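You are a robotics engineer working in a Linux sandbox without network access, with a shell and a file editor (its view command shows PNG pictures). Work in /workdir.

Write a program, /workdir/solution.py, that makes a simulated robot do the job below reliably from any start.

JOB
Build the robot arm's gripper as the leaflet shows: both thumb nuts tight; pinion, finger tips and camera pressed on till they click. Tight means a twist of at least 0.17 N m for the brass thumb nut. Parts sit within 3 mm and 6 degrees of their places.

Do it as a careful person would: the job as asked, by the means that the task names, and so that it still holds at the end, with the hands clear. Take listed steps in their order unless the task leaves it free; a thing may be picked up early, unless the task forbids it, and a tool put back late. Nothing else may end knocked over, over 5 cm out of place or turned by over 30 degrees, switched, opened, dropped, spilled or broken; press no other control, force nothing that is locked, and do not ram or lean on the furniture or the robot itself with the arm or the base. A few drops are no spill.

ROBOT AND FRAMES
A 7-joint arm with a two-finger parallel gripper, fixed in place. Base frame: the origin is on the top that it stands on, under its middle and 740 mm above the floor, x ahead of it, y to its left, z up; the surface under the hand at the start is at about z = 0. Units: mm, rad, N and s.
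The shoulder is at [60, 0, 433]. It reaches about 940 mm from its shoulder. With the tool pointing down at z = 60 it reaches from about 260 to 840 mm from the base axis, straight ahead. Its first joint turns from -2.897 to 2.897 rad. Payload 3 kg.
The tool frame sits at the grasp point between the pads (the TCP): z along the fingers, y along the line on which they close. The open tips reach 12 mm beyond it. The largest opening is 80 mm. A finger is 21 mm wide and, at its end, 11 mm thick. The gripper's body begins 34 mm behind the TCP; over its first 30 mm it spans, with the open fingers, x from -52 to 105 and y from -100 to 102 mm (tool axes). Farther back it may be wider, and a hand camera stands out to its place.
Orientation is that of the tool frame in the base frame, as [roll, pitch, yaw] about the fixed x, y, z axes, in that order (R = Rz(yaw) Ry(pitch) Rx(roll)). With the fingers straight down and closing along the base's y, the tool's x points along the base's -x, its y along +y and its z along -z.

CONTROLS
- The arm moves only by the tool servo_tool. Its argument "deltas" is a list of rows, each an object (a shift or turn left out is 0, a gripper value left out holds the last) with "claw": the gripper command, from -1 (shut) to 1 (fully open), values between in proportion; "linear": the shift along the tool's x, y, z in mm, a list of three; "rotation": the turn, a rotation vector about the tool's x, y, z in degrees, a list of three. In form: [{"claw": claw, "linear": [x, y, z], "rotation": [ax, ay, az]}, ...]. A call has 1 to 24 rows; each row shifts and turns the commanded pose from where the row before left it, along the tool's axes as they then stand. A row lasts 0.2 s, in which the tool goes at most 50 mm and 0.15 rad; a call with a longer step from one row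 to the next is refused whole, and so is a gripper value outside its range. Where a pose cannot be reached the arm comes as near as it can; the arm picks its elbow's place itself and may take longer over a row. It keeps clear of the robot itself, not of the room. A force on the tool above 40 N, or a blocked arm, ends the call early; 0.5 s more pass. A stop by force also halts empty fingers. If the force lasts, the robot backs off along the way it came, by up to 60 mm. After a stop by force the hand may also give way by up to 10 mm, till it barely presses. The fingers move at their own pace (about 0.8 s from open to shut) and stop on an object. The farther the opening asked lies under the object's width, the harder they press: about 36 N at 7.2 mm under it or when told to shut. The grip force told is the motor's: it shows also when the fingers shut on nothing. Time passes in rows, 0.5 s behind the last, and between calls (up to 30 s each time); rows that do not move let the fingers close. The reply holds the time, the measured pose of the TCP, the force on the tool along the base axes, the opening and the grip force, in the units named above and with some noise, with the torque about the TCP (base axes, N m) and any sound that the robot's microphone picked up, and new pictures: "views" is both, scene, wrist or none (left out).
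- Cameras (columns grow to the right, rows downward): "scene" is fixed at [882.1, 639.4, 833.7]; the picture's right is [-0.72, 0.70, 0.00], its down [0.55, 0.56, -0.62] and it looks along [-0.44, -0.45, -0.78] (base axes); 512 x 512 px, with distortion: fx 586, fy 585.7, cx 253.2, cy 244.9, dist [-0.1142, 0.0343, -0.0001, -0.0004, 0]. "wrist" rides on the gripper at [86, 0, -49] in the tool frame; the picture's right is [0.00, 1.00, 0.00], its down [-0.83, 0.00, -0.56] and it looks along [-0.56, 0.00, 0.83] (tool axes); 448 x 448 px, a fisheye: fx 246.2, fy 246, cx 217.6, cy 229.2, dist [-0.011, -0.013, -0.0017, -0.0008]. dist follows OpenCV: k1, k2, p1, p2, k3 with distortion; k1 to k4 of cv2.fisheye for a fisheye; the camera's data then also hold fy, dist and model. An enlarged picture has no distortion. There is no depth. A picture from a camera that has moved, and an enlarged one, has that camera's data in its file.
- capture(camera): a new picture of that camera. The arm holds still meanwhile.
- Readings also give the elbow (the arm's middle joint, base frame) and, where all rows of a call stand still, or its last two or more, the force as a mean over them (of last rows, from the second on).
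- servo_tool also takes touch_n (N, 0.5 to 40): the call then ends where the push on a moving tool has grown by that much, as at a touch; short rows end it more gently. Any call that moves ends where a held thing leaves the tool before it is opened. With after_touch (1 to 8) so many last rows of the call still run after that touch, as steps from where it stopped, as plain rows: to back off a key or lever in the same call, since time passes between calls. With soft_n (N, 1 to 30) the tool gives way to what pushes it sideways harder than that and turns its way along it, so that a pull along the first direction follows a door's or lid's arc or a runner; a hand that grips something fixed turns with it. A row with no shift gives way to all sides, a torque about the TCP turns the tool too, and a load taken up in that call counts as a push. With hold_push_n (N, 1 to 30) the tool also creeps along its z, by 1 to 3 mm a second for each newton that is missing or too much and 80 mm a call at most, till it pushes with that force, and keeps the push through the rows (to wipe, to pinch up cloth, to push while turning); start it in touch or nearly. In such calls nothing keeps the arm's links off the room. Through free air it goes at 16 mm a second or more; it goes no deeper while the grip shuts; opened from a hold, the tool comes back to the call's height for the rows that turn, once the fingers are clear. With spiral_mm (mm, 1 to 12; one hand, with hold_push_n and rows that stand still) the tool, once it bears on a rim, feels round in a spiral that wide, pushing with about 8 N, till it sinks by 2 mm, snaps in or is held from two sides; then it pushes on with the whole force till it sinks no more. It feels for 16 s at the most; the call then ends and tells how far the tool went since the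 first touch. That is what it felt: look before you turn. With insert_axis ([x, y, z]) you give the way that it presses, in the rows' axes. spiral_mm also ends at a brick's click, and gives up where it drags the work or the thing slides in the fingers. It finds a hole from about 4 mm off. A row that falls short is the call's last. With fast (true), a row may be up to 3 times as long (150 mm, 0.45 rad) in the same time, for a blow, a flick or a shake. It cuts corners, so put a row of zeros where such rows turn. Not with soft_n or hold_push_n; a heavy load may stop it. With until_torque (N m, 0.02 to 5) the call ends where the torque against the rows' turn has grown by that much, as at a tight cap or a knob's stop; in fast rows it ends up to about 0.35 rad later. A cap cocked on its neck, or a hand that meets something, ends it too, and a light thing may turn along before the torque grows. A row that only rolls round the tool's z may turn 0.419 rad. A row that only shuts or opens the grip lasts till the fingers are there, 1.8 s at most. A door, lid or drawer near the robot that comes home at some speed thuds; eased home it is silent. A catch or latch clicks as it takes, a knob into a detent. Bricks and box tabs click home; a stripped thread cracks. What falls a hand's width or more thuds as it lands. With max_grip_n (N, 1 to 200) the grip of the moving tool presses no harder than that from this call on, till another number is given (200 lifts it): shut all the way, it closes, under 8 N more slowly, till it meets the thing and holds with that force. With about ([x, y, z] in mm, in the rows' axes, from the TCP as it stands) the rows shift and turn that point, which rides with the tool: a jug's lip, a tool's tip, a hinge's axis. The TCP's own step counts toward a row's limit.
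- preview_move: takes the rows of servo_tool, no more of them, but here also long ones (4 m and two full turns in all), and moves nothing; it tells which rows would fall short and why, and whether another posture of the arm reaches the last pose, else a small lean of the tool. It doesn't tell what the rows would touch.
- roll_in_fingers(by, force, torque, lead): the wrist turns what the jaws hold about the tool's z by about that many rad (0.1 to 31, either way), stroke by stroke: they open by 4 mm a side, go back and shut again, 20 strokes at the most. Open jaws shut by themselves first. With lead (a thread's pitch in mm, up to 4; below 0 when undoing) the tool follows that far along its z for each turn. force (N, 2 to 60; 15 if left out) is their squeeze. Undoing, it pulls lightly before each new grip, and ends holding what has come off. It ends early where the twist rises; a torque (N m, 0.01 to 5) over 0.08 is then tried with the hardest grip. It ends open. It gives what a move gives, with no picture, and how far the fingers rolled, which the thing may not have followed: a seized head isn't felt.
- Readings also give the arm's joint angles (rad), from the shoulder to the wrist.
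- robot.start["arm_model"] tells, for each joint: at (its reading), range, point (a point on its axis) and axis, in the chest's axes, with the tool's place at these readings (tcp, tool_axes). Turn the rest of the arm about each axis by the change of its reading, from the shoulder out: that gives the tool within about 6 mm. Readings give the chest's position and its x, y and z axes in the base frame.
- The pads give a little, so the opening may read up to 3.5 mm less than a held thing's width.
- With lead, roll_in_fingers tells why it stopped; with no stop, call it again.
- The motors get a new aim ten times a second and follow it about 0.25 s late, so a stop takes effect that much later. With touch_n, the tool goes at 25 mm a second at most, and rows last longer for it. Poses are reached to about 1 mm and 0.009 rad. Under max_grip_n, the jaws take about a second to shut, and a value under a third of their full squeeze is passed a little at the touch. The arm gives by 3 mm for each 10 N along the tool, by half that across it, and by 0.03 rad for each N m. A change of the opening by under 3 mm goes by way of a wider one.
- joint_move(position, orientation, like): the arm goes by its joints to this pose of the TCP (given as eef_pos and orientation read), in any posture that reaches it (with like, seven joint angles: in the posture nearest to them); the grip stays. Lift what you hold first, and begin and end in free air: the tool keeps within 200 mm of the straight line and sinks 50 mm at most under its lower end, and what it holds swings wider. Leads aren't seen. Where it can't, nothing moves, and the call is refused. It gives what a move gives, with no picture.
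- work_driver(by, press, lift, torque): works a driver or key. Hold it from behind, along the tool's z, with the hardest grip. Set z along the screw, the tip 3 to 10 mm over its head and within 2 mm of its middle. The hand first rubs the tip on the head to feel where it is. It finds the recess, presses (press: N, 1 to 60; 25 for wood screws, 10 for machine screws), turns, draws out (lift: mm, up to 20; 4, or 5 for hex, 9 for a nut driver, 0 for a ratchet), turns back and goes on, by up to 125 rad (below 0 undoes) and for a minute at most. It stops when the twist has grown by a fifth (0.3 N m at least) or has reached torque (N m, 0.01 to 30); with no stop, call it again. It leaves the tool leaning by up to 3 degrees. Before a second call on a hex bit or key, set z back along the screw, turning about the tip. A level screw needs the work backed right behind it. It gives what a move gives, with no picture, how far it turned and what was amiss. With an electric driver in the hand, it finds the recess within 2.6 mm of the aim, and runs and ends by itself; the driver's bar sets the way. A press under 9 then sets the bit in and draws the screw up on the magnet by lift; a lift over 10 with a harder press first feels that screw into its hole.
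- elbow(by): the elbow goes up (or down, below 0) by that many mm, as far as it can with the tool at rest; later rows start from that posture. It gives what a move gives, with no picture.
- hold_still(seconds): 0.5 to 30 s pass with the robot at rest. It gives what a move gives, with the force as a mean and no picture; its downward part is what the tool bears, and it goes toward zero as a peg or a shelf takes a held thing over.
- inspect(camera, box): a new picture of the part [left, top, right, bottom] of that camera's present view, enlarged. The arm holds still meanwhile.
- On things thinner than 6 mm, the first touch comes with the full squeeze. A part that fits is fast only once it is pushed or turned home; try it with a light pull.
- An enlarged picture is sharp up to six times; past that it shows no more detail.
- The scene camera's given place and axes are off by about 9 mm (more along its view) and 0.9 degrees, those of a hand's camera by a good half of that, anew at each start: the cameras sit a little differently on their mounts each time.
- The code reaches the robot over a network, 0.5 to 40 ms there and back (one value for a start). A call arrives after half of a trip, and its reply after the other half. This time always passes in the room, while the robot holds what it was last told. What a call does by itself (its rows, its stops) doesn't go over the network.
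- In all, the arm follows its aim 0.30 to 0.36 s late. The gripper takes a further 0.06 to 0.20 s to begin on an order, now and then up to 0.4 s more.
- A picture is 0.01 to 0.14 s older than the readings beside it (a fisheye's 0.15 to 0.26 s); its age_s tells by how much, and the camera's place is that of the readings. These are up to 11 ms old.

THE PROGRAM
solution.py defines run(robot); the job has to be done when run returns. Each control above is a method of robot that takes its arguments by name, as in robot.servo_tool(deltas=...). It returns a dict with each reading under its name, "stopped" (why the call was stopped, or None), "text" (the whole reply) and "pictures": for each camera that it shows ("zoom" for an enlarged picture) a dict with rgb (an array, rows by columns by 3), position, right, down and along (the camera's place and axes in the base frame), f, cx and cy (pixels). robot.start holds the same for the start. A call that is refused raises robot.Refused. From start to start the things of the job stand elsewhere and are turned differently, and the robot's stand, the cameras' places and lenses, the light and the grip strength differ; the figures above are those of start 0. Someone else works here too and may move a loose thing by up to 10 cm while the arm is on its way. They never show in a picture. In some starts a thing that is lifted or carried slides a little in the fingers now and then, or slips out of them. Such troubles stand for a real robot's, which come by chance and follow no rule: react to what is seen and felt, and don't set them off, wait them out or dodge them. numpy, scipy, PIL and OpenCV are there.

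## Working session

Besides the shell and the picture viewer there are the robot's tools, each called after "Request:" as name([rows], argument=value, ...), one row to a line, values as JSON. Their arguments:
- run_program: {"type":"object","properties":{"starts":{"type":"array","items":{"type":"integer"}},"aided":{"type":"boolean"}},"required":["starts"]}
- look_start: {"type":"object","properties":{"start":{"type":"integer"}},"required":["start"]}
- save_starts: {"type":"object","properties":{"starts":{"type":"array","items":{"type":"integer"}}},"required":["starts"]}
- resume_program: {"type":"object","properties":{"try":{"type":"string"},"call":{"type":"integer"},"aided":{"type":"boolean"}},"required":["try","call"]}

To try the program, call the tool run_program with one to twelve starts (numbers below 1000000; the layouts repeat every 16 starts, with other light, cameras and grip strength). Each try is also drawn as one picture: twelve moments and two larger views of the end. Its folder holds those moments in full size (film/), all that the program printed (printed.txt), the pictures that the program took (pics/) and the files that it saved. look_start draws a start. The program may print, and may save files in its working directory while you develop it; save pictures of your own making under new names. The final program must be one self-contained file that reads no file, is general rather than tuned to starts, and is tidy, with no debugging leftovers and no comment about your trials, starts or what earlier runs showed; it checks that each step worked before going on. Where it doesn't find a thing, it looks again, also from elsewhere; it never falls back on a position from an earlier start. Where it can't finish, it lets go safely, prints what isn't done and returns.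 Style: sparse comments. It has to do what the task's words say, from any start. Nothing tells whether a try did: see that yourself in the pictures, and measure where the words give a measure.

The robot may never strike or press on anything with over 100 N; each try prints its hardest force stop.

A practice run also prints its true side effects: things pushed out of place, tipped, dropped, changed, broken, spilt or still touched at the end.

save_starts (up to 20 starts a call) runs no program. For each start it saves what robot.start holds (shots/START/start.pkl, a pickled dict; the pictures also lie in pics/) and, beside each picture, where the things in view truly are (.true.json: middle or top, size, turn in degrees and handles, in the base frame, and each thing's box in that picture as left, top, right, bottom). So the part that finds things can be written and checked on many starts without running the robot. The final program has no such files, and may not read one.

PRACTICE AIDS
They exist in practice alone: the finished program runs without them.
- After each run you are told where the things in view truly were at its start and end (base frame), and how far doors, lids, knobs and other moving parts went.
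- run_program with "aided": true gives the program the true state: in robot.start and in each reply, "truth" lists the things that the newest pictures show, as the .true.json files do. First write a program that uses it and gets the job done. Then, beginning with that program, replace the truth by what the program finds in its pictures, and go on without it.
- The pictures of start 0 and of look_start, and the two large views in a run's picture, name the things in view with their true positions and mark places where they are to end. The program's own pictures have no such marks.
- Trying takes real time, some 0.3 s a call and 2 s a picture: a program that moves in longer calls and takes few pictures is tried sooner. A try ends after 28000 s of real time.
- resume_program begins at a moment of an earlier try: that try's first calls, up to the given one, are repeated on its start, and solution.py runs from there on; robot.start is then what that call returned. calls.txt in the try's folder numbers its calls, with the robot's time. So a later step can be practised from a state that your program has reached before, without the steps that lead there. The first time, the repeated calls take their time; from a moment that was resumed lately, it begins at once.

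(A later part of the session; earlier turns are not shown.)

```bash
cd /workdir && cat dev/job1.py
```

```text
# ---------------------------------------------------------------- taking up and setting down

class Astray(Exception):
    """A part is not where, or not held how, it was taken to be."""


class Handler(Scout):
    def __init__(self, robot):
        super().__init__(robot)
        self.first_sight = self.held_width = None
        self.failed_grips = []

    def seat_for(self, kind):
        """The place that the next part of the kind goes to."""
        step = next(step for step in STEPS[len(self.room.fitted):] + STEPS if step.kind == kind)
        return self.room.housing.pose @ step.seat

    def pick(self, part, grip, opening):
        """Takes the part up; False if the hand cannot get to it."""
        arm = self.arm
        if any(np.allclose(part.pose @ grip.pose, T, atol=(0.1, 0.1, 0.1, 3)) for T in self.failed_grips):
            return False
        arm.grip(opening)
        if not self.travel(backed(part.pose @ grip.pose, grip.depth + 20)):
            return False
        self.confirm(part)
        T = part.pose @ grip.pose
        if arm.move(backed(T, grip.depth + 5), 5, touch_n=6):
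            arm.settle(backed(T, grip.depth + 5))
            arm.move(T, 5, touch_n=5)
        self.say('down')
        if np.linalg.norm((arm.pose - T)[:3, 3]) < 4:
            arm.grip(0)
        if not grip.width - 4 < arm.width < max(grip.width, grip.span) + 1.5:
            self.say('missed')
            arm.grip(opening)
            arm.move(backed(T, grip.depth + 20), 15)
            self.upset.add(part.kind)
            self.failed_grips.append(T)
            raise Astray(f'the fingers did not close on the {part.kind}')
        self.room.forget(part)
        self.held_width = min(arm.width, grip.width)
        self.size_up(part, grip)
        arm.move(shifted(backed(arm.aim, 15), 5 * UP), 10)
        self.check_hold()
        return True

    def confirm(self, part):
        """A last look at the part before the fingers go down on it."""
        view, hiding = self.arm.look(part.middle, part.radius + 12), self.room.blocks()
        if behind(view.pose[:3, 3], part.points[::10], hiding).mean() < 0.6:
            now = refine(view, part, hiding, (20, 12, 8, 5, 3, 3))
            DEBUG(close=view, part=now)
            say('close', (now.middle - part.middle)[:2].round(1), rotation_between(part.pose, now.pose)[2].round(3), round(now.score, 2))
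            if now.score < (0.5 if part.upright else 0.3) or np.linalg.norm(now.middle - part.middle) > 4:
                raise Astray(f'the {part.kind} is not where it was seen')
            part.pose = right_way_round([view], now).pose
            if part.pose is not now.pose:
                raise Astray(f'the {part.kind} lies the other way round')

    def size_up(self, part, grip):
        """Works out how the part sits in the fingers, which have centred it and turned it square."""
        arm = self.arm
        miss = inverse(arm.pose) @ part.pose @ grip.pose
        pitch = turn(rotation_between(np.eye(4), miss) * (0, 1, 0))
        self.grip, self.held = grip, Thing(part.kind, frame(miss[:3, 3] * (1, 0, 1), pitch) @ inverse(grip.square))
        if grip not in GRIPS[part.kind]:
            return
        view = self.look_at_held()
        seen = find_held(view, self.held, (3, 0.5, 0.1, 0.001, 0.001, 0.03))
        DEBUG(inhand=view, held=self.held, seen=seen, truth=list(TRUTH))
        say('held', (self.held.pose @ grip.square)[:3, 3].round(1), (seen.pose @ inverse(self.held.pose))[:3, 3].round(1), round(seen.score, 2), 'w', arm.width, round(grip.width, 1), true_in_hand(self))
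        pushed = (seen.pose @ inverse(self.held.pose))[0, 3]
        if seen.score > 0.5 and abs(pushed) > 1.3:
            self.held.pose[0, 3] += pushed
        self.first_sight = max(find_held(view, self.held, (3, 0.5, 3, 0.01, 0.08, 0.02)), seen, key=lambda fit: fit.score)

    def look_at_held(self):
        view = self.arm.look(apply(self.arm.pose, self.held.middle), self.held.radius + 10)
        alike = [thing for thing in self.room.things() if thing.kind == self.held.kind and view.depth(thing.points).min() > 20]
        view.hand += [(solid, thing.pose) for thing in alike for solid in SOLIDS[thing.kind]]
        return view

    def note_sliding(self):
        """Looks whether the part has slid in the fingers; False if its pose there is no longer known."""
        if not self.first_sight:
            return False
        view = self.look_at_held()
        slide, matched = find_slide(view, self.first_sight)
        moved = np.linalg.norm(apply(slide, self.held.points) - self.held.points, axis=1).max()
        DEBUG(inhand=view, held=self.first_sight, slide=slide, truth=list(TRUTH))
        say('slide', slide[:3, 3].round(1), rotation_between(np.eye(4), slide).round(3), round(moved, 1), round(self.first_sight.score, 2), round(matched, 2), true_in_hand(self), 'SLID' if moved > 1.2 or matched < 0.35 else '')
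        if moved > 1.2:
            self.held.pose, self.first_sight.pose = slide @ self.held.pose, slide @ self.first_sight.pose
        return matched > max(0.35, 0.55 * self.first_sight.score)

    def check_hold(self):
        """Notes where the part has fallen, or that it now hangs by a thinner end."""
        arm, kind = self.arm, self.held.kind
        if arm.width > self.held_width - 3.5 and not self.empty_handed():
            return
        arm.grip(0)
        if self.empty_handed():
            self.say('DROPPED')
            place, self.held = apply(arm.pose, self.held.middle), None
            points = self.room.points()
            floor = points[np.linalg.norm((points - place)[:, :2], axis=1) < 8, 2].max(initial=0)
            self.expect(Thing(kind, shifted(turned_poses(kind, place)[0], floor * UP)))
            raise Astray(f'the {kind} slipped out of the fingers')
        self.say('HANGS')
        self.held.pose = shifted(self.held.pose, (0, 0, max(4 - self.held.points[:, 2].min(), 0)))
        self.held_width, self.first_sight = arm.width, None
        self.upset.add(kind)

    def expect(self, part):
        """Notes a part that may have tumbled, to be looked for first and with care."""
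        part.score = 2.0
        self.room.loose.append(part)
        self.upset.add(part.kind)

    def carry(self, where, height):
        """Brings the held part to that height over its place; False if there is no way."""
        reached = self.travel(shifted(where @ inverse(self.held.pose), height * UP))
        self.check_hold()
        return reached

    def put_aside(self, lie=None, last_resort=()):
        """Sets the held part down on bare table, and tells where."""
        arm, part = self.arm, Thing(self.held.kind, self.arm.pose @ self.held.pose)
        grip = Grip(part.kind, self.grip.pose, inverse(self.held.pose))
        places = chain(islice(free_places(self.room, part, grip, self.seat_for(part.kind), lie), 8), last_resort)
        there = next((there for there in places if self.carry(there, 25)), None)
        if there is None:
            raise GiveUp(f'there is no place to set the {part.kind} down')
        arm.move(shifted(there @ inverse(self.held.pose), -8 * UP), 2.5, touch_n=3)
        self.say('set down')
        self.check_hold()
        arm.ease_off()
        arm.grip(self.grip.release(lie is not None))
        self.held, part.pose = None, there
        if lie is None:
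            self.room.loose.append(part)
        else:
            self.expect(part)
            self.room.tipped_at.append(part.middle)
        arm.move(backed(arm.aim, self.grip.depth + 20), 15)
        return there

    def shift(self, part):
        """Moves an awkwardly placed part into the open, or turns a toppled one toward upright; False if it is boxed in."""
        points, seat = self.room.points(without=part), self.seat_for(part.kind)
        ways = ((*way, None) for way in shifting_grips(points, part)) if part.upright else righting_grips(points, part)
        for grip, opening, lie in islice(ways, 15):
            say('shift', part.kind, grip.note)
            if next(free_places(self.room, part, grip, seat, lie), None) is not None and self.pick(part, grip, opening):
                if self.put_aside(lie, [part.pose]) is part.pose:
                    self.failed_grips.append(part.pose @ grip.pose)
                return True
        return False

    def make_room(self, part):
        """Moves away the nearest loose neighbour that can be moved; False if there is none."""
        surface_of = cKDTree(part.points)
        gaps = {other: surface_of.query(other.points)[0].min() for other in self.room.loose if other is not part}
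        for other in sorted(gaps, key=gaps.get)[:3]:
            neighbour = gaps[other] < 65 and self.measure(other)
            say('make room', other.kind, round(gaps[other]), bool(neighbour))
            if neighbour and self.shift(neighbour):
                return True
        return False


# ---------------------------------------------------------------- the job

CLICKING = ('pinion', 'tip', 'camera')
PITCH = 1.0  # mm a turn
TIGHT = 0.17  # N m


class Builder(Handler):
    def __init__(self, robot):
        super().__init__(robot)
        self.shortfalls = []

    def build(self):
        self.take_stock()
        say([(p.kind[:3], *p.middle[:2].round().astype(int).tolist()) for p in self.room.loose])
        self.clear_surroundings()
        for step in STEPS:
            self.fit(step)

    def clear_surroundings(self):
        """Moves parts off the housing that the growing assembly would shut in."""
        housing = self.room.housing
        for kind, index in {step.kind: index for index, step in enumerate(STEPS)}.items():
            points = np.concatenate([housing.points, *[Thing(s.kind, housing.pose @ s.seat).points for s in STEPS[:index]]])
            for part in [p for p in self.room.loose if p.kind == kind and np.linalg.norm(p.middle - housing.middle) < 160]:
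                if index and not any(shifting_grips(points, part, 0.7)):
                    try:
                        part = self.measure(part)
                        if part:
                            self.shift(part)
                    except Astray as trouble:
                        print(f'Making room: {trouble}.')

    def fit(self, step):
        seat = self.seat_for(step.kind)
        say('==', step.name, self.arm.reply['time'])
        troubled = False
        for _ in range(24):
            try:
                if self.held:
                    self.put_aside()
                part = self.locate(step.kind)
                if troubled and step.jaw:
                    troubled = not self.centre_jaw(step.jaw)
                grips = fitting_grips(self.room.points(without=part), part, seat, wrist_turn(self.arm.aim)) if part.upright else []
                for grip, opening, turned in grips[:3]:
                    if self.pick(part, grip, opening):
                        return self.install(step, turned)
                if not self.shift(part) and not self.make_room(part):
                    self.doubted.append(part)
                    self.failed_grips.clear()
                    raise Astray(f'the hand cannot get at the {part.kind}')
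            except Astray as trouble:
                print(f'{step.name.capitalize()}: {trouble}.')
                troubled = True
        raise GiveUp(f'the {step.name} could not be fitted')

    def install(self, step, seat):
        arm, room = self.arm, self.room
        if step.kind == 'nut':
            seat = seat @ flat(0, 0, 0, 2.8 - wrist_turn(seat @ inverse(self.held.pose)))
        top = max(thing.points[:, 2].max() for thing in (room.housing, *room.fitted))
        if not self.carry(seat, top + 14 - seat[2, 3]):
            raise Astray('the hand cannot bring it to its place')
        if not any(self.insert(step, seat) for _ in range(3)):
            self.upset.add(step.kind)
            raise Astray('it does not go in')
        home, self.held = seat @ inverse(self.held.pose), None
        if step.kind == 'nut':
            self.screw_down(step, np.r_[seat[:2, 3], home[2, 3]])
        arm.grip(self.grip.width + 6)
        arm.move(raised(arm.aim, top + 45), 15)
        part = Thing(step.kind, seat)
        seen = self.glance(part)
        if step.kind in ('jaw', 'tip') and abs(apply(inverse(seat), seen.pose[:3, 3])[0]) > 2:
            self.centre_jaw(np.sign(step.seat[0, 3]))
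            seen = self.glance(part)
        if step.kind in CLICKING and not arm.clicked:
            self.expect(part)
            raise Astray('its catch has let go')
        if not self.is_seated(part, seen):
            self.upset.add(step.kind)
            raise Astray('it is not seen in its place')
        room.fitted.append(part)

    def insert(self, step, seat):
        """Lowers the held part onto its guide and presses it home; False, with the part lifted off, if it sticks."""
        arm = self.arm
        arm.move(shifted(seat @ inverse(self.held.pose), (step.entry + 8) * UP), 15, rest=2, touch_n=8)
        self.check_hold()
        known = self.note_sliding()
        P = seat @ inverse(self.held.pose)
        space = clearance(shifted(P, 1.5 * UP), hand_blocks(self.grip.width + 6), self.room.points())
        if not known or np.linalg.norm(lean_of(P)) > 0.12 or space < 0.3:
            raise Astray('it does not sit right in the fingers')
        over = shifted(P, (step.entry + 4) * UP)
        arm.settle(over)
        arm.clicked = False
        arm.move(shifted(P, -1.5 * UP), 3, touch_n=4)
        self.say('in')
        self.check_hold()
        arm.press(5)
        self.say(f'pressed, left {(arm.pose - P)[2, 3]:.1f}')
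        if (arm.pose - P)[2, 3] > step.entry - 2.5 and step.kind != 'pinion':
            arm.press(10, spiral_mm=3)
            self.say(f'SPIRAL, left {(arm.pose - P)[2, 3]:.1f}')
        if step.kind != 'nut' and not arm.clicked and (arm.pose - P)[2, 3] > 1.5:
            arm.press(10, rows=12)
            self.say(f'pressed 10, left {(arm.pose - P)[2, 3]:.1f}')
        left = (arm.pose - P)[2, 3]
        arm.ease_off()
        self.check_hold()
        if self.click_home(P) if step.kind in CLICKING else left < (step.entry - 2.5 if step.kind == 'nut' else 2):
            return True
        arm.move(raised(arm.aim, over[2, 3] + 4), 5, touch_n=15)
        return False

    def click_home(self, P):
        """Pushes the held part home briskly till its catch is heard to take, and lets go if the catch then holds."""
        arm = self.arm
        for _ in range(7):
            if arm.clicked:
                arm.grip(self.grip.width + 6)
                self.say('let go')
                if arm.clicked:
                    return True
                arm.grip(0)
            if (arm.pose - P)[2, 3] > 3:
                break
            arm.move(shifted(arm.aim, 4.5 * UP), 3, rest=2)
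            arm.move(shifted(arm.aim, -7.5 * UP), 3, rest=2)
            self.say('brisk')
            arm.ease_off()
        return arm.clicked

    def screw_down(self, step, home):
        """Runs the nut down, stroke by stroke, with a light grip that slips once it bears; then tightens it."""
        arm = self.arm
        first, last = arm.chain.limits[:, 6] + (0.3, -0.25)
        place, peaks = np.r_[home[:2], arm.pose[2, 3]], []
        for _ in range(20):
            arm.grip(0, 10)
            if arm.width < self.held_width - 4.5:
                self.upset.add(step.kind)
                raise Astray('it has left its stud')
            place[2] = max(place[2] - PITCH * (last - arm.angles[6]) / (2 * np.pi), home[2])
            arm.spin(last, place)
            bears = arm.twist > 0.06 and place[2] < home[2] + 2
            self.say(f'stroke {arm.twist:.2f}')
            arm.grip(self.grip.width + 6)
            arm.spin(first, place)
            if bears or place[2] == home[2]:
                peaks.append(self.tighten(place))
                if peaks[-1] > TIGHT + 0.015:
                    return
                if sum(peak > 0.12 for peak in peaks) > 2:
                    self.shortfalls.append(f'The {step.name} is tight only to about {max(peaks):.2f} N m.')
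                    return
        raise GiveUp(f'the {step.name} does not run down')

    def tighten(self, place):
        """Turns on with a firm grip till the nut is well tight or the fingers slip; the highest twist felt."""
        arm, twists, peak = self.arm, [], 0.0
        arm.grip(0, 32)
        while len(twists) < (24 if peak > 0.08 else 10) and peak < TIGHT + 0.07:
            arm.spin(arm.angles[6] + 0.06, place)
            twists.append(arm.twist)
            peak = max(peak, sum(twists[-3:]) / 3)
        self.say(f'tight {peak:.3f} {arm.reply["grasp_force"]} {twists}')
        arm.grip(self.grip.width + 6)
        return peak

    def centre_jaw(self, side):
        """Slides a jaw along its track to its place, with the fingers shut on its post; False if there is no room."""
        arm = self.arm
        poses = [self.room.housing.pose @ frame((side * JAW_POST, 0, POST_TOP + 18.5), down(yaw)) for yaw in (np.pi / 2, -np.pi / 2)]
        arm.grip(30)
        for T in sorted(poses, key=lambda T: abs(wrist_turn(T) - wrist_turn(arm.aim))):
            if in_reach(T) and self.gauge()(T) > 1 and self.travel(backed(T, 50)):
                arm.settle(backed(T, 38))
                reached = arm.move(T, 5, touch_n=5)
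                if reached:
                    arm.grip(0)
                    arm.settle(T)
                    self.say('CENTRED')
                    arm.grip(30)
                arm.move(backed(T, 55), 15)
                return reached
        return False

    def glance(self, part):
        """The part as one picture shows it near its place."""
        view = self.arm.look(part.middle, part.radius + 15)
        seen = refine(view, part, [block for thing in self.room.fitted for block in thing.blocks], (12, 8, 5, 3, 3))
        DEBUG(after=view, fixed=[seen])
        say('seated', (seen.middle - part.middle)[:2].round(1), rotation_between(part.pose, seen.pose)[2].round(3), round(seen.score, 2), true_on_housing(self, part))
        return right_way_round([view], seen)

    def is_seated(self, part, seen):
        """Whether the part shows in its place: at a glance, or else from several sides."""
        if part.kind == 'nut' or seen.score > 0.4 and seen.coincides(part):
            return True
        self.room.loose.append(part)
        seen = self.examine(part)
        if seen and seen.coincides(part):
            self.room.forget(seen)
            return True
        return False

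    def withdraw(self):
        """Sets down what is still held and takes the hand clear of the work."""
        arm = self.arm
        if self.held:
            with suppress(GiveUp, Astray):
                self.put_aside()
        if self.held:
            arm.move(shifted(arm.aim, -arm.pose[2, 3] * UP), 5, touch_n=3)
            arm.grip(self.grip.width + 12)
            self.held = None
            arm.move(backed(arm.aim, 40), 5, touch_n=10)
        with suppress(GiveUp):
            if not self.travel(raised(arm.aim, 220)):
                arm.move(backed(arm.aim, 40), 5, touch_n=10)


def run(robot):
    builder = Builder(robot)
    try:
        builder.build()
    except (GiveUp, robot.Refused) as why:
        print(f'Stopped: {why}.')
    builder.withdraw()
    left = [step.name for step in STEPS[len(builder.room.fitted):]]
    if left:
        builder.shortfalls.append(f'Not fitted: {", ".join(left)}.')
    print(' '.join(builder.shortfalls) or 'The gripper is built.')
```

```bash
cd /workdir && cp -r dev tmp/dev_ctx13 && python3 dev/final.py && wc solution.py && sed -n 1,460p solution.py
```

```text
left over open 1
2016 lines; longest 143
 2015 12303 98667 solution.py
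import re
from contextlib import suppress
from functools import cached_property
from heapq import heappop, heappush
from itertools import chain, islice, product

import cv2
import numpy as np
from scipy import ndimage
from scipy.spatial import ConvexHull, cKDTree
from scipy.spatial.transform import Rotation


# ---------------------------------------------------------------- frames

UP = np.array([0.0, 0.0, 1.0])


def unit(vector):
    return vector / max(np.linalg.norm(vector), 1e-9)


def turn(vector):
    return Rotation.from_rotvec(np.asarray(vector, float)).as_matrix()


def frame(place=(0, 0, 0), axes=None):
    T = np.eye(4)
    T[:3, 3] = place
    if axes is not None:
        T[:3, :3] = axes
    return T


def flat(x, y, z, yaw):
    return frame((x, y, z), turn((0, 0, yaw)))


def apply(T, points):
    return np.asarray(points, float) @ T[:3, :3].T + T[:3, 3]


def inverse(T):
    return frame(-T[:3, :3].T @ T[:3, 3], T[:3, :3].T)


def shifted(T, by):
    return frame(T[:3, 3] + by, T[:3, :3])


def yaw_of(T):
    return np.arctan2(T[1, 0], T[0, 0])


def wrap(angle, period=2 * np.pi):
    return (angle + period / 2) % period - period / 2


def rotation_between(A, B):
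    """The rotation vector, in base axes, that takes A's axes to B's."""
    return Rotation.from_matrix(B[:3, :3] @ A[:3, :3].T).as_rotvec()


# ---------------------------------------------------------------- solids

class Solid:
    """A convex body: the hull of its corners, grown by a radius."""

    def __init__(self, corners, radius=0.0):
        self.corners = np.asarray(corners, float)
        self.radius = radius


def prism(outline, z0, z1, radius=0.0):
    return Solid([(x, y, z) for z in {z0 + radius, z1 - radius} for x, y in outline], radius)


def box(x0, x1, y0, y1, z0, z1, radius=0.0):
    r = radius
    return prism([(x, y) for x in (x0 + r, x1 - r) for y in (y0 + r, y1 - r)], z0, z1, r)


def circle(x, y, r, n=36):
    a = np.arange(n) * 2 * np.pi / n
    return np.c_[x + r * np.cos(a), y + r * np.sin(a)]


def rod(x, y, r, z0, z1, radius=0.0):
    return prism(circle(x, y, r - radius), z0, z1, radius)


def rounded(hx, hy, r):
    ring = circle(0, 0, r, 24) @ turn((0, 0, np.pi / 24))[:2, :2] / np.cos(np.pi / 24)
    return ring + np.sign(ring) * (hx - r, hy - r)


def surface(solids, spacing):
    """Points all over the faces of the solids."""
    points = []
    for solid in solids:
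        hull = ConvexHull(solid.corners)
        for corners, plane in zip(solid.corners[hull.simplices], hull.equations):
            n = int(np.linalg.norm(corners - corners[[1, 2, 0]], axis=1).max() / spacing) + 1
            shares = np.array([(i, j, n - i - j) for i in range(n + 1) for j in range(n + 1 - i)]) / n
            points.append(shares @ corners + plane[:3] * solid.radius)
    points = np.concatenate(points)
    points = points[np.argsort(-np.abs(points).sum(1))]
    return points[np.unique(np.round(points / spacing), axis=0, return_index=True)[1]]


def bounds(solids):
    return (np.min([s.corners.min(0) - s.radius for s in solids], 0),
            np.max([s.corners.max(0) + s.radius for s in solids], 0))


def distance_to_block(origin, rays, solid, T, margin=0.0):
    """How far the rays go before they meet the solid's bounding box; inf where they miss it."""
    low, high = bounds([solid])
    start, along = apply(inverse(T), origin), rays @ T[:3, :3] + 1e-9
    a, b = (low - margin - start) / along, (high + margin - start) / along
    enter, leave = np.minimum(a, b).max(1), np.maximum(a, b).min(1)
    return np.where((enter < leave) & (leave > 0), enter, np.inf)


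def behind(eye, points, blocks):
    """Which of the points the blocks hide from the eye."""
    ways = np.linalg.norm(points - eye, axis=1)
    hidden = np.zeros(len(points), bool)
    for solid, T in blocks:
        hidden |= distance_to_block(eye, (points - eye) / ways[:, None], solid, T, 0.5) < ways - 3
    return hidden


# ---------------------------------------------------------------- pictures

class View:
    """A picture with its camera, and the solids of the hand where they show in it."""

    def __init__(self, picture):
        self.picture = picture
        self.rgb = np.asarray(picture['rgb'])
        self.focal = np.array([picture['f'], picture.get('fy', picture['f'])])
        self.centre = np.array([picture['cx'], picture['cy']])
        self.model = picture.get('model')
        self.dist = np.asarray(picture.get('dist', ()), float)
        axes = np.array([picture['right'], picture['down'], picture['along']], float)
        u, _, vt = np.linalg.svd(axes)
        self.pose = frame(picture['position'], (u @ vt).T)
        self.inks = {}
        self.hand = []

    def depth(self, points):
        return (points - self.pose[:3, 3]) @ self.pose[:3, 2]

    def project(self, points):
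        q = (np.atleast_2d(points) - self.pose[:3, 3]) @ self.pose[:3, :3]
        if self.model == 'fisheye':
            r = np.maximum(np.hypot(q[:, 0], q[:, 1]), 1e-9)
            t = np.arctan2(r, q[:, 2])
            xy = q[:, :2] * (t * np.polyval([*self.dist[::-1], 1], np.minimum(t * t, 2)) / r)[:, None]
        else:
            xy = q[:, :2] / np.maximum(q[:, 2:], 1e-3)
            if self.model:
                r2 = np.minimum((xy ** 2).sum(1, keepdims=True), 1)
                xy = xy * (1 + self.dist[0] * r2 + self.dist[1] * r2 ** 2)
        return xy * self.focal + self.centre

    def rays(self, pixels):
        seen = (np.atleast_2d(pixels) - self.centre) / self.focal
        if self.model == 'fisheye':
            r = np.maximum(np.linalg.norm(seen, axis=1), 1e-9)
            t = r
            for _ in range(6):
                t = r / np.polyval([*self.dist[::-1], 1], np.minimum(t * t, 2))
            q = np.c_[seen * (np.sin(t) / r)[:, None], np.cos(t)]
        else:
            xy = seen
            for _ in range(6 if self.model else 0):
                r2 = (xy ** 2).sum(1, keepdims=True)
                xy = seen / (1 + self.dist[0] * r2 + self.dist[1] * r2 ** 2)
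            q = np.c_[xy, np.ones(len(xy))]
        return q / np.linalg.norm(q, axis=1, keepdims=True) @ self.pose[:3, :3].T

    def on_level(self, pixels, z):
        rays = self.rays(pixels)
        return self.pose[:3, 3] + rays * ((z - self.pose[2, 3]) / np.minimum(rays[:, 2], -0.02))[:, None]

    def ink(self, name):
        """A one-channel picture in which the named colour is high."""
        if name not in self.inks:
            rgb = cv2.GaussianBlur(self.rgb.astype(np.float32), (0, 0), 0.8)
            r, g, b = np.moveaxis(rgb, 2, 0)
            total = r + g + b + 45
            self.inks[name] = {
                'light': lambda: total / total.mean() / 2,
                'dark': lambda: -total / total.mean() / 2,
                'black': lambda: -1.5 * (2 * g - r - b) / total - total / total.mean() / 2,
                'white': lambda: (r - 0.3 * g) / total.mean() * 2,
                'blue': lambda: (2 * b - r - g) / total,
                'warm': lambda: 2 * (r - b) / total,
                'green': lambda: 3 * (2 * g - r - b) / total - total / total.mean() / 3,
            }[name]()
        return self.inks[name]


def sample(image, pixels):
    pixels = pixels.astype(np.float32)
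    return cv2.remap(image, pixels[..., 0], pixels[..., 1], cv2.INTER_LINEAR, borderMode=cv2.BORDER_REPLICATE)


def hull_of(view, solid, T):
    """The solid's outline in the picture: corner numbers, pixels, outward normals, radius in pixels."""
    corners = apply(T, solid.corners)
    pixels = view.project(corners)
    order = cv2.convexHull(pixels.astype(np.float32), returnPoints=False)[:, 0]
    ring = pixels[order]
    sides = np.roll(ring, -1, 0) - ring
    normals = np.c_[sides[:, 1], -sides[:, 0]] / np.maximum(np.linalg.norm(sides, axis=1, keepdims=True), 1e-9)
    return order, ring, normals, solid.radius * view.focal[0] / max(view.depth(corners.mean(0)), 1)


def within(hull, pixels, margin):
    _, ring, normals, radius = hull
    return (pixels @ normals.T - (ring * normals).sum(1)).max(1) < radius + margin


def outline(view, solids, T, hiding=(), spacing=4.0):
    """Points on the joint outline of the solids: in their frame, normals in the picture, radii."""
    hulls = [hull_of(view, s, T) for s in solids]
    points, normals, radii, owner = [], [], [], []
    for i, (solid, (order, ring, outward, _)) in enumerate(zip(solids, hulls)):
        ends = np.r_[0, np.cumsum(np.linalg.norm(np.roll(ring, -1, 0) - ring, axis=1))]
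        at = np.linspace(0, ends[-1], int(np.clip(ends[-1] / spacing, 4, 400)), endpoint=False) + 1e-3
        side = np.clip(np.searchsorted(ends, at) - 1, 0, len(order) - 1)
        share = ((at - ends[side]) / np.maximum(np.diff(ends)[side], 1e-9))[:, None]
        points.append(solid.corners[order[side]] * (1 - share) + solid.corners[np.roll(order, -1)[side]] * share)
        normals.append(outward[side])
        radii.append(np.full(len(at), solid.radius))
        owner.append(np.full(len(at), i))
    points, normals, radii, owner = map(np.concatenate, (points, normals, radii, owner))
    pixels = edge_pixels(view, apply(T, points), normals, radii)
    keep = ((pixels > 4) & (pixels < np.array(view.rgb.shape[1::-1]) - 5)).all(1)
    for i, hull in enumerate(hulls):
        keep &= (owner == i) | ~within(hull, pixels + 2 * normals, 0.3)
    for solid, place in view.hand:
        keep &= ~within(hull_of(view, solid, place), pixels, 5)
    keep &= ~behind(view.pose[:3, 3], apply(T, points), hiding)
    return points[keep], normals[keep], radii[keep]


def edge_pixels(view, points, normals, radii):
    """Where rounded edges show: a sphere off the lens axis is drawn wider."""
    rays = points - view.pose[:3, 3]
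    across = np.c_[-normals[:, 1], normals[:, 0], np.zeros(len(normals))] @ view.pose[:3, :3].T
    out = np.cross(across, rays)
    out /= np.maximum(np.linalg.norm(out, axis=1, keepdims=True), 1e-9)
    return view.project(points + out * radii[:, None])


def find_edges(view, ink, pixels, normals, reach):
    """The offsets along the normals at which the ink drops most, and the size of the drop."""
    steps = np.arange(-reach - 3, reach + 3.1, 0.5)
    line = pixels[:, None] + normals[:, None] * steps[:, None]
    side = np.c_[-normals[:, 1], normals[:, 0]][:, None]
    level = sum(sample(view.ink(ink), line + k * side) for k in (-1, 0, 1)) / 3
    drop = level[:, :-4] - level[:, 4:]
    at = steps[2:-2]
    best = np.argmax((drop * np.exp(-0.5 * (at / (reach + 1)) ** 2))[:, 2:-2], axis=1) + 2
    rows = np.arange(len(pixels))
    strength = drop[rows, best]
    colour = sum(sample(view.rgb.astype(np.float32), line + k * side) for k in (-1, 0, 1))
    change = np.linalg.norm(colour[:, :-4] - colour[:, 4:], axis=2)
    near = best[:, None] + np.arange(-2, 3)
    best = np.clip(best + np.argmax(change[rows[:, None], near], axis=1) - 2, 1, len(at) - 2)
    a, b, c = (change[rows, best + k] for k in (-1, 0, 1))
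    return at[best] + 0.25 * np.clip((a - c) / np.minimum(a - 2 * b + c, -1e-6), -2, 2), strength


def fit_edges(scene, start, spread, reaches=(12, 8, 5, 3, 3)):
    """Fits parameters so that model outlines meet the edges in pictures.

    scene(x) lists (view, pose, features, hiding), a feature being (solids, ink); spread is
    how far each parameter is expected to lie from its start. Returns the parameters, the
    share of the outline that was matched, and the parameters' standard errors.
    """
    start, spread = np.asarray(start, float), np.asarray(spread, float)
    x = start.copy()
    step = np.minimum(spread * 1e-3, 1e-3)
    for reach in reaches:
        marks = []
        for i, (view, T, features, hiding) in enumerate(scene(x)):
            found = []
            for solids, ink in features:
                points, normals, radii = outline(view, solids, T, hiding)
                if len(points):
                    pixels = edge_pixels(view, apply(T, points), normals, radii)
                    offset, strength = find_edges(view, ink, pixels, normals, reach)
                    bulge = ((pixels - view.project(apply(T, points))) * normals).sum(1)
                    leeway = np.maximum(0.45 * view.focal[0] / np.linalg.norm(apply(T, points) - view.pose[:3, 3], axis=1), 1.5)
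                    found.append((points, normals, (pixels * normals).sum(1) + offset - bulge, strength, leeway))
            if found:
                marks.append((i, *map(np.concatenate, zip(*found))))
        if not marks:
            return x, 0.0, spread

        def misses(x):
            now = scene(x)
            return np.concatenate([(now[i][0].project(apply(now[i][1], p)) * n).sum(1) - at for i, p, n, at, *_ in marks])

        trust = np.clip((np.concatenate([m[4] for m in marks]) - 0.01) / 0.05, 0, 1)
        miss = misses(x)
        J = np.array([(misses(x + d) - miss) / d.sum() for d in np.diag(step)]).T
        move = np.zeros(len(x))
        for scale in np.geomspace(reach, max(reach / 4, 0.7), 8):
            left = miss + J @ move
            weight = trust / (1 + (left / scale) ** 2) ** 2 / 9
            H = J.T @ (J * weight[:, None]) + np.diag(spread ** -2.0)
            move = -np.linalg.solve(H, J.T @ (miss * weight) + (x - start) / spread ** 2)
        x = x + move
    scene(x)
    matched = np.mean((np.abs(miss + J @ move) < np.concatenate([m[5] for m in marks])) & (trust > 0.3))
    return x, matched, np.sqrt(np.diag(np.linalg.inv(H)))


# ---------------------------------------------------------------- the kit
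# Each part has its origin on its underside. The housing's is on the table, under the servo's
# shaft, with the camera's peg at +x, +y.

POCKET_FLOOR, DECK, RIM, POST_TOP, STUD_TOP = 7.0, 34.8, 40.5, 59.5, 74.6
STUDS = (46.0, -46.0)
PEG = (50.0, 48.0)
JAW_POST = 38.0


def jaw_solids():
    teeth = [prism([(x - 2.1, 18.8), (x + 2.1, 18.8), (x + 0.5, 14.1), (x - 0.5, 14.1), (x, 21)], 0, 24)
             for x in -72.7 + 2 * np.pi * np.arange(12)]
    return [box(-76, 5, 18.8, 30.9, 0, 24), box(-5, 5, -8, 20, 14.5, 24), box(-5, 5, -8, 8, 14.5, 43.8),
            box(-2.9, 2.9, -5, 5, 42, 56.8, 0.5), *teeth]


def pinion_solids():
    tooth = np.array([(12.5, -1.7), (12.5, 1.7), (16, 1.35), (16, -1.35), (17.9, 0.5), (17.9, -0.5)])
    return [rod(0, 0, 13.5, 1, 11.2), *[prism(tooth @ turn((0, 0, k * np.pi / 8))[:2, :2], 1, 11.2) for k in range(16)]]


SOLIDS = {
    'housing': [box(-83.8, 83.8, -58, 58, 0, 6), prism(rounded(66, 57, 6.5), 6, DECK),
                *[rod(0, y, 7.4, DECK, POST_TOP) for y in STUDS], *[rod(0, y, 2.9, POST_TOP, STUD_TOP, 0.5) for y in STUDS],
                *[box(*sides, DECK, RIM) for sides in ((-66, 66, 31.4, 34.9), (-66, 66, -34.9, -31.4), (62, 66, -34.9, 34.9),
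                                                       (-66, -62, -34.9, 34.9), (20, 62, -13.7, 13.7), (-62, -40, -13.7, 13.7))]],
    'peg': [box(PEG[0] - 4, PEG[0] + 4, PEG[1] - 4, PEG[1] + 4, DECK, 46.4, 0.4)],
    'servo': [box(-30, 10, -10, 10, 0, 37.2, 0.5), box(-37, 17, -9.8, 9.8, 27.8, 29.8, 0.3),
              rod(0, 0, 6.3, 36, 39.6), rod(0, 0, 3, 39.1, 46.2, 0.5)],
    'pinion': pinion_solids(),
    'jaw': jaw_solids(),
    'bridge': [prism(rounded(18.5, 56.5, 8.5), 0, 4, 0.5), box(-8, 8, -14, 14, 0, 16, 1)],
    'nut': [rod(0, 0, 12.15, 4.5, 14), rod(0, 0, 7, 0, 5)],
    'tip': [box(-7.5, 7.5, -10, 10, 0, 23.2, 1.8)],
    'camera': [box(-9, 9, -9, 9, 0, 22.3, 1.6), rod(0, 0, 6.5, 21, 27.8, 0.5)],
    'leaflet': [Solid([(x, y, z) for x in (-210, 210) for y, z in ((0, 0), (0, 297), (-172, 87.4))])],
    'wall': [box(-900, 900, -262, -260, 0, 600)],
    'stand': [box(-230, 147, -135, 215, 70, 100), rod(0, 0, 109, 0, 70), rod(-185, 165, 38, 100, 600)],
}
LEAFLET_LEAN = frame(axes=turn((0.47, 0, 0)))
POCKET = box(-30.5, 10.5, -10.5, 10.5, DECK, DECK)

# Outlines that show as edges, each with the ink that is higher inside it.
FEATURES = {
    'housing': [(SOLIDS['housing'], 'white'), (SOLIDS['peg'], 'dark'), ([POCKET], 'dark'),
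                ([box(20.1, 62, -13.7, 13.7, 40.2, 40.2)], 'light'), ([box(-62, -40.1, -13.7, 13.7, 40.2, 40.2)], 'light'),
                ([box(-62, 62, -31.4, 31.4, RIM, RIM)], 'dark')],
    'servo': [(SOLIDS['servo'][:3], 'dark'), (SOLIDS['servo'][3:], 'warm')],
    'pinion': [(SOLIDS['pinion'], 'warm')],
    'jaw': [(SOLIDS['jaw'], 'blue')],
    'bridge': [(SOLIDS['bridge'], 'black')],
    'nut': [(SOLIDS['nut'], 'warm')],
    'tip': [(SOLIDS['tip'], 'warm')],
    'camera': [(SOLIDS['camera'][:1], 'green'), (SOLIDS['camera'][1:], 'black')],
}
# The mouths of through holes, underneath and on top.
HOLES = {'bridge': [[rod(0, y, 3.5, z, z) for y in STUDS] for z in (0, 4)], 'nut': [[rod(0, 0, 3.65, z, z)] for z in (0, 14)]}
SOCKETS = {'tip': (2.9, 5, 0), 'pinion': (3, 3, 1)}
SHAFT = surface([rod(0, 0, 5, 40, 46)], 1)
COUNT = {'bridge': 1, 'servo': 1, 'pinion': 1, 'jaw': 2, 'nut': 2, 'tip': 2, 'camera': 1}
SYMMETRY = {'housing': 2, 'servo': 1, 'pinion': 16, 'jaw': 1, 'bridge': 2, 'nut': 24, 'tip': 2, 'camera': 4}
SURFACES = {kind: surface(solids, {'leaflet': 12, 'wall': 35, 'stand': 8}.get(kind, 3)) for kind, solids in SOLIDS.items()}
SURFACES['bridge'] = surface([box(-18.5, 18.5, -56.5, 56.5, 0, 4), SOLIDS['bridge'][1]], 3)


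class Step:
    """A part's place on the housing, how far above it the part meets its guide, and the side of the jaw that guides it."""

    def __init__(self, name, kind, place, entry, jaw=0):
        self.name, self.kind, self.seat, self.entry, self.jaw = name, kind, flat(*place), entry, jaw


STEPS = [
    Step('servo', 'servo', (0, 0, POCKET_FLOOR, 0), 28),
    Step('pinion', 'pinion', (0, 0, 46.6, 0), 7),
    Step('jaw 1', 'jaw', (JAW_POST, 0, DECK, 0), 23.5),
    Step('jaw 2', 'jaw', (-JAW_POST, 0, DECK, np.pi), 23.5, 1),
    Step('bridge plate', 'bridge', (0, 0, POST_TOP, 0), 15.5),
    *[Step(f'thumb nut {k + 1}', 'nut', (0, y, POST_TOP + 4, 0), 11.5) for k, y in enumerate(STUDS)],
    *[Step(f'finger tip {k + 1}', 'tip', (side * JAW_POST, 0, DECK + 43.8, 0), 13.5, side) for k, side in enumerate((1, -1))],
    Step('camera', 'camera', (*PEG, DECK, 0), 12),
]


class Thing:
    def __init__(self, kind, pose, score=1.0):
        self.kind, self.pose, self.score = kind, pose, score
        self.grade = 0.0

    def overlaps(self, other):
        large = {self.kind, other.kind} <= {'servo', 'bridge'} or self.kind == other.kind == 'jaw'
        return np.linalg.norm((self.middle - other.middle)[:2]) < (30 if large else 12)

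    def coincides(self, other):
        return self.upright and np.linalg.norm((self.pose - other.pose)[:3, 3]) < 3.5

    @property
    def middle(self):
        return apply(self.pose, np.mean(bounds(SOLIDS[self.kind]), 0))

    @property
    def upright(self):
        return self.pose[2, 2] > np.cos(0.12)

    @property
    def on_side(self):
        return abs(self.pose[2, 2]) < 0.3

    @property
    def radius(self):
        return np.linalg.norm(np.ptp(SURFACES[self.kind], axis=0)) / 2

    @property
    def flipped(self):
        """The other way of lying that has the same outline."""
        centre, spin = np.mean(bounds(SOLIDS[self.kind]), 0), turn((0, 0, np.pi) if self.kind == 'servo' else (np.pi, 0, 0))
        return Thing(self.kind, self.pose @ frame(centre - spin @ centre, spin), self.score)

    @property
    def points(self):
        return apply(self.pose, SURFACES[self.kind])

    @property
    def blocks(self):
        return [(solid, self.pose) for solid in SOLIDS[self.kind][:8 if self.kind == 'housing' else 4]]


# ---------------------------------------------------------------- finding things

def tints(view):
    r, g, b = np.moveaxis(np.log(cv2.GaussianBlur(view.rgb.astype(np.float32), (0, 0), 0.6) + 8), 2, 0)
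    return np.dstack([r - g, b - g, g])


def table_tint(view, guess=None):
```

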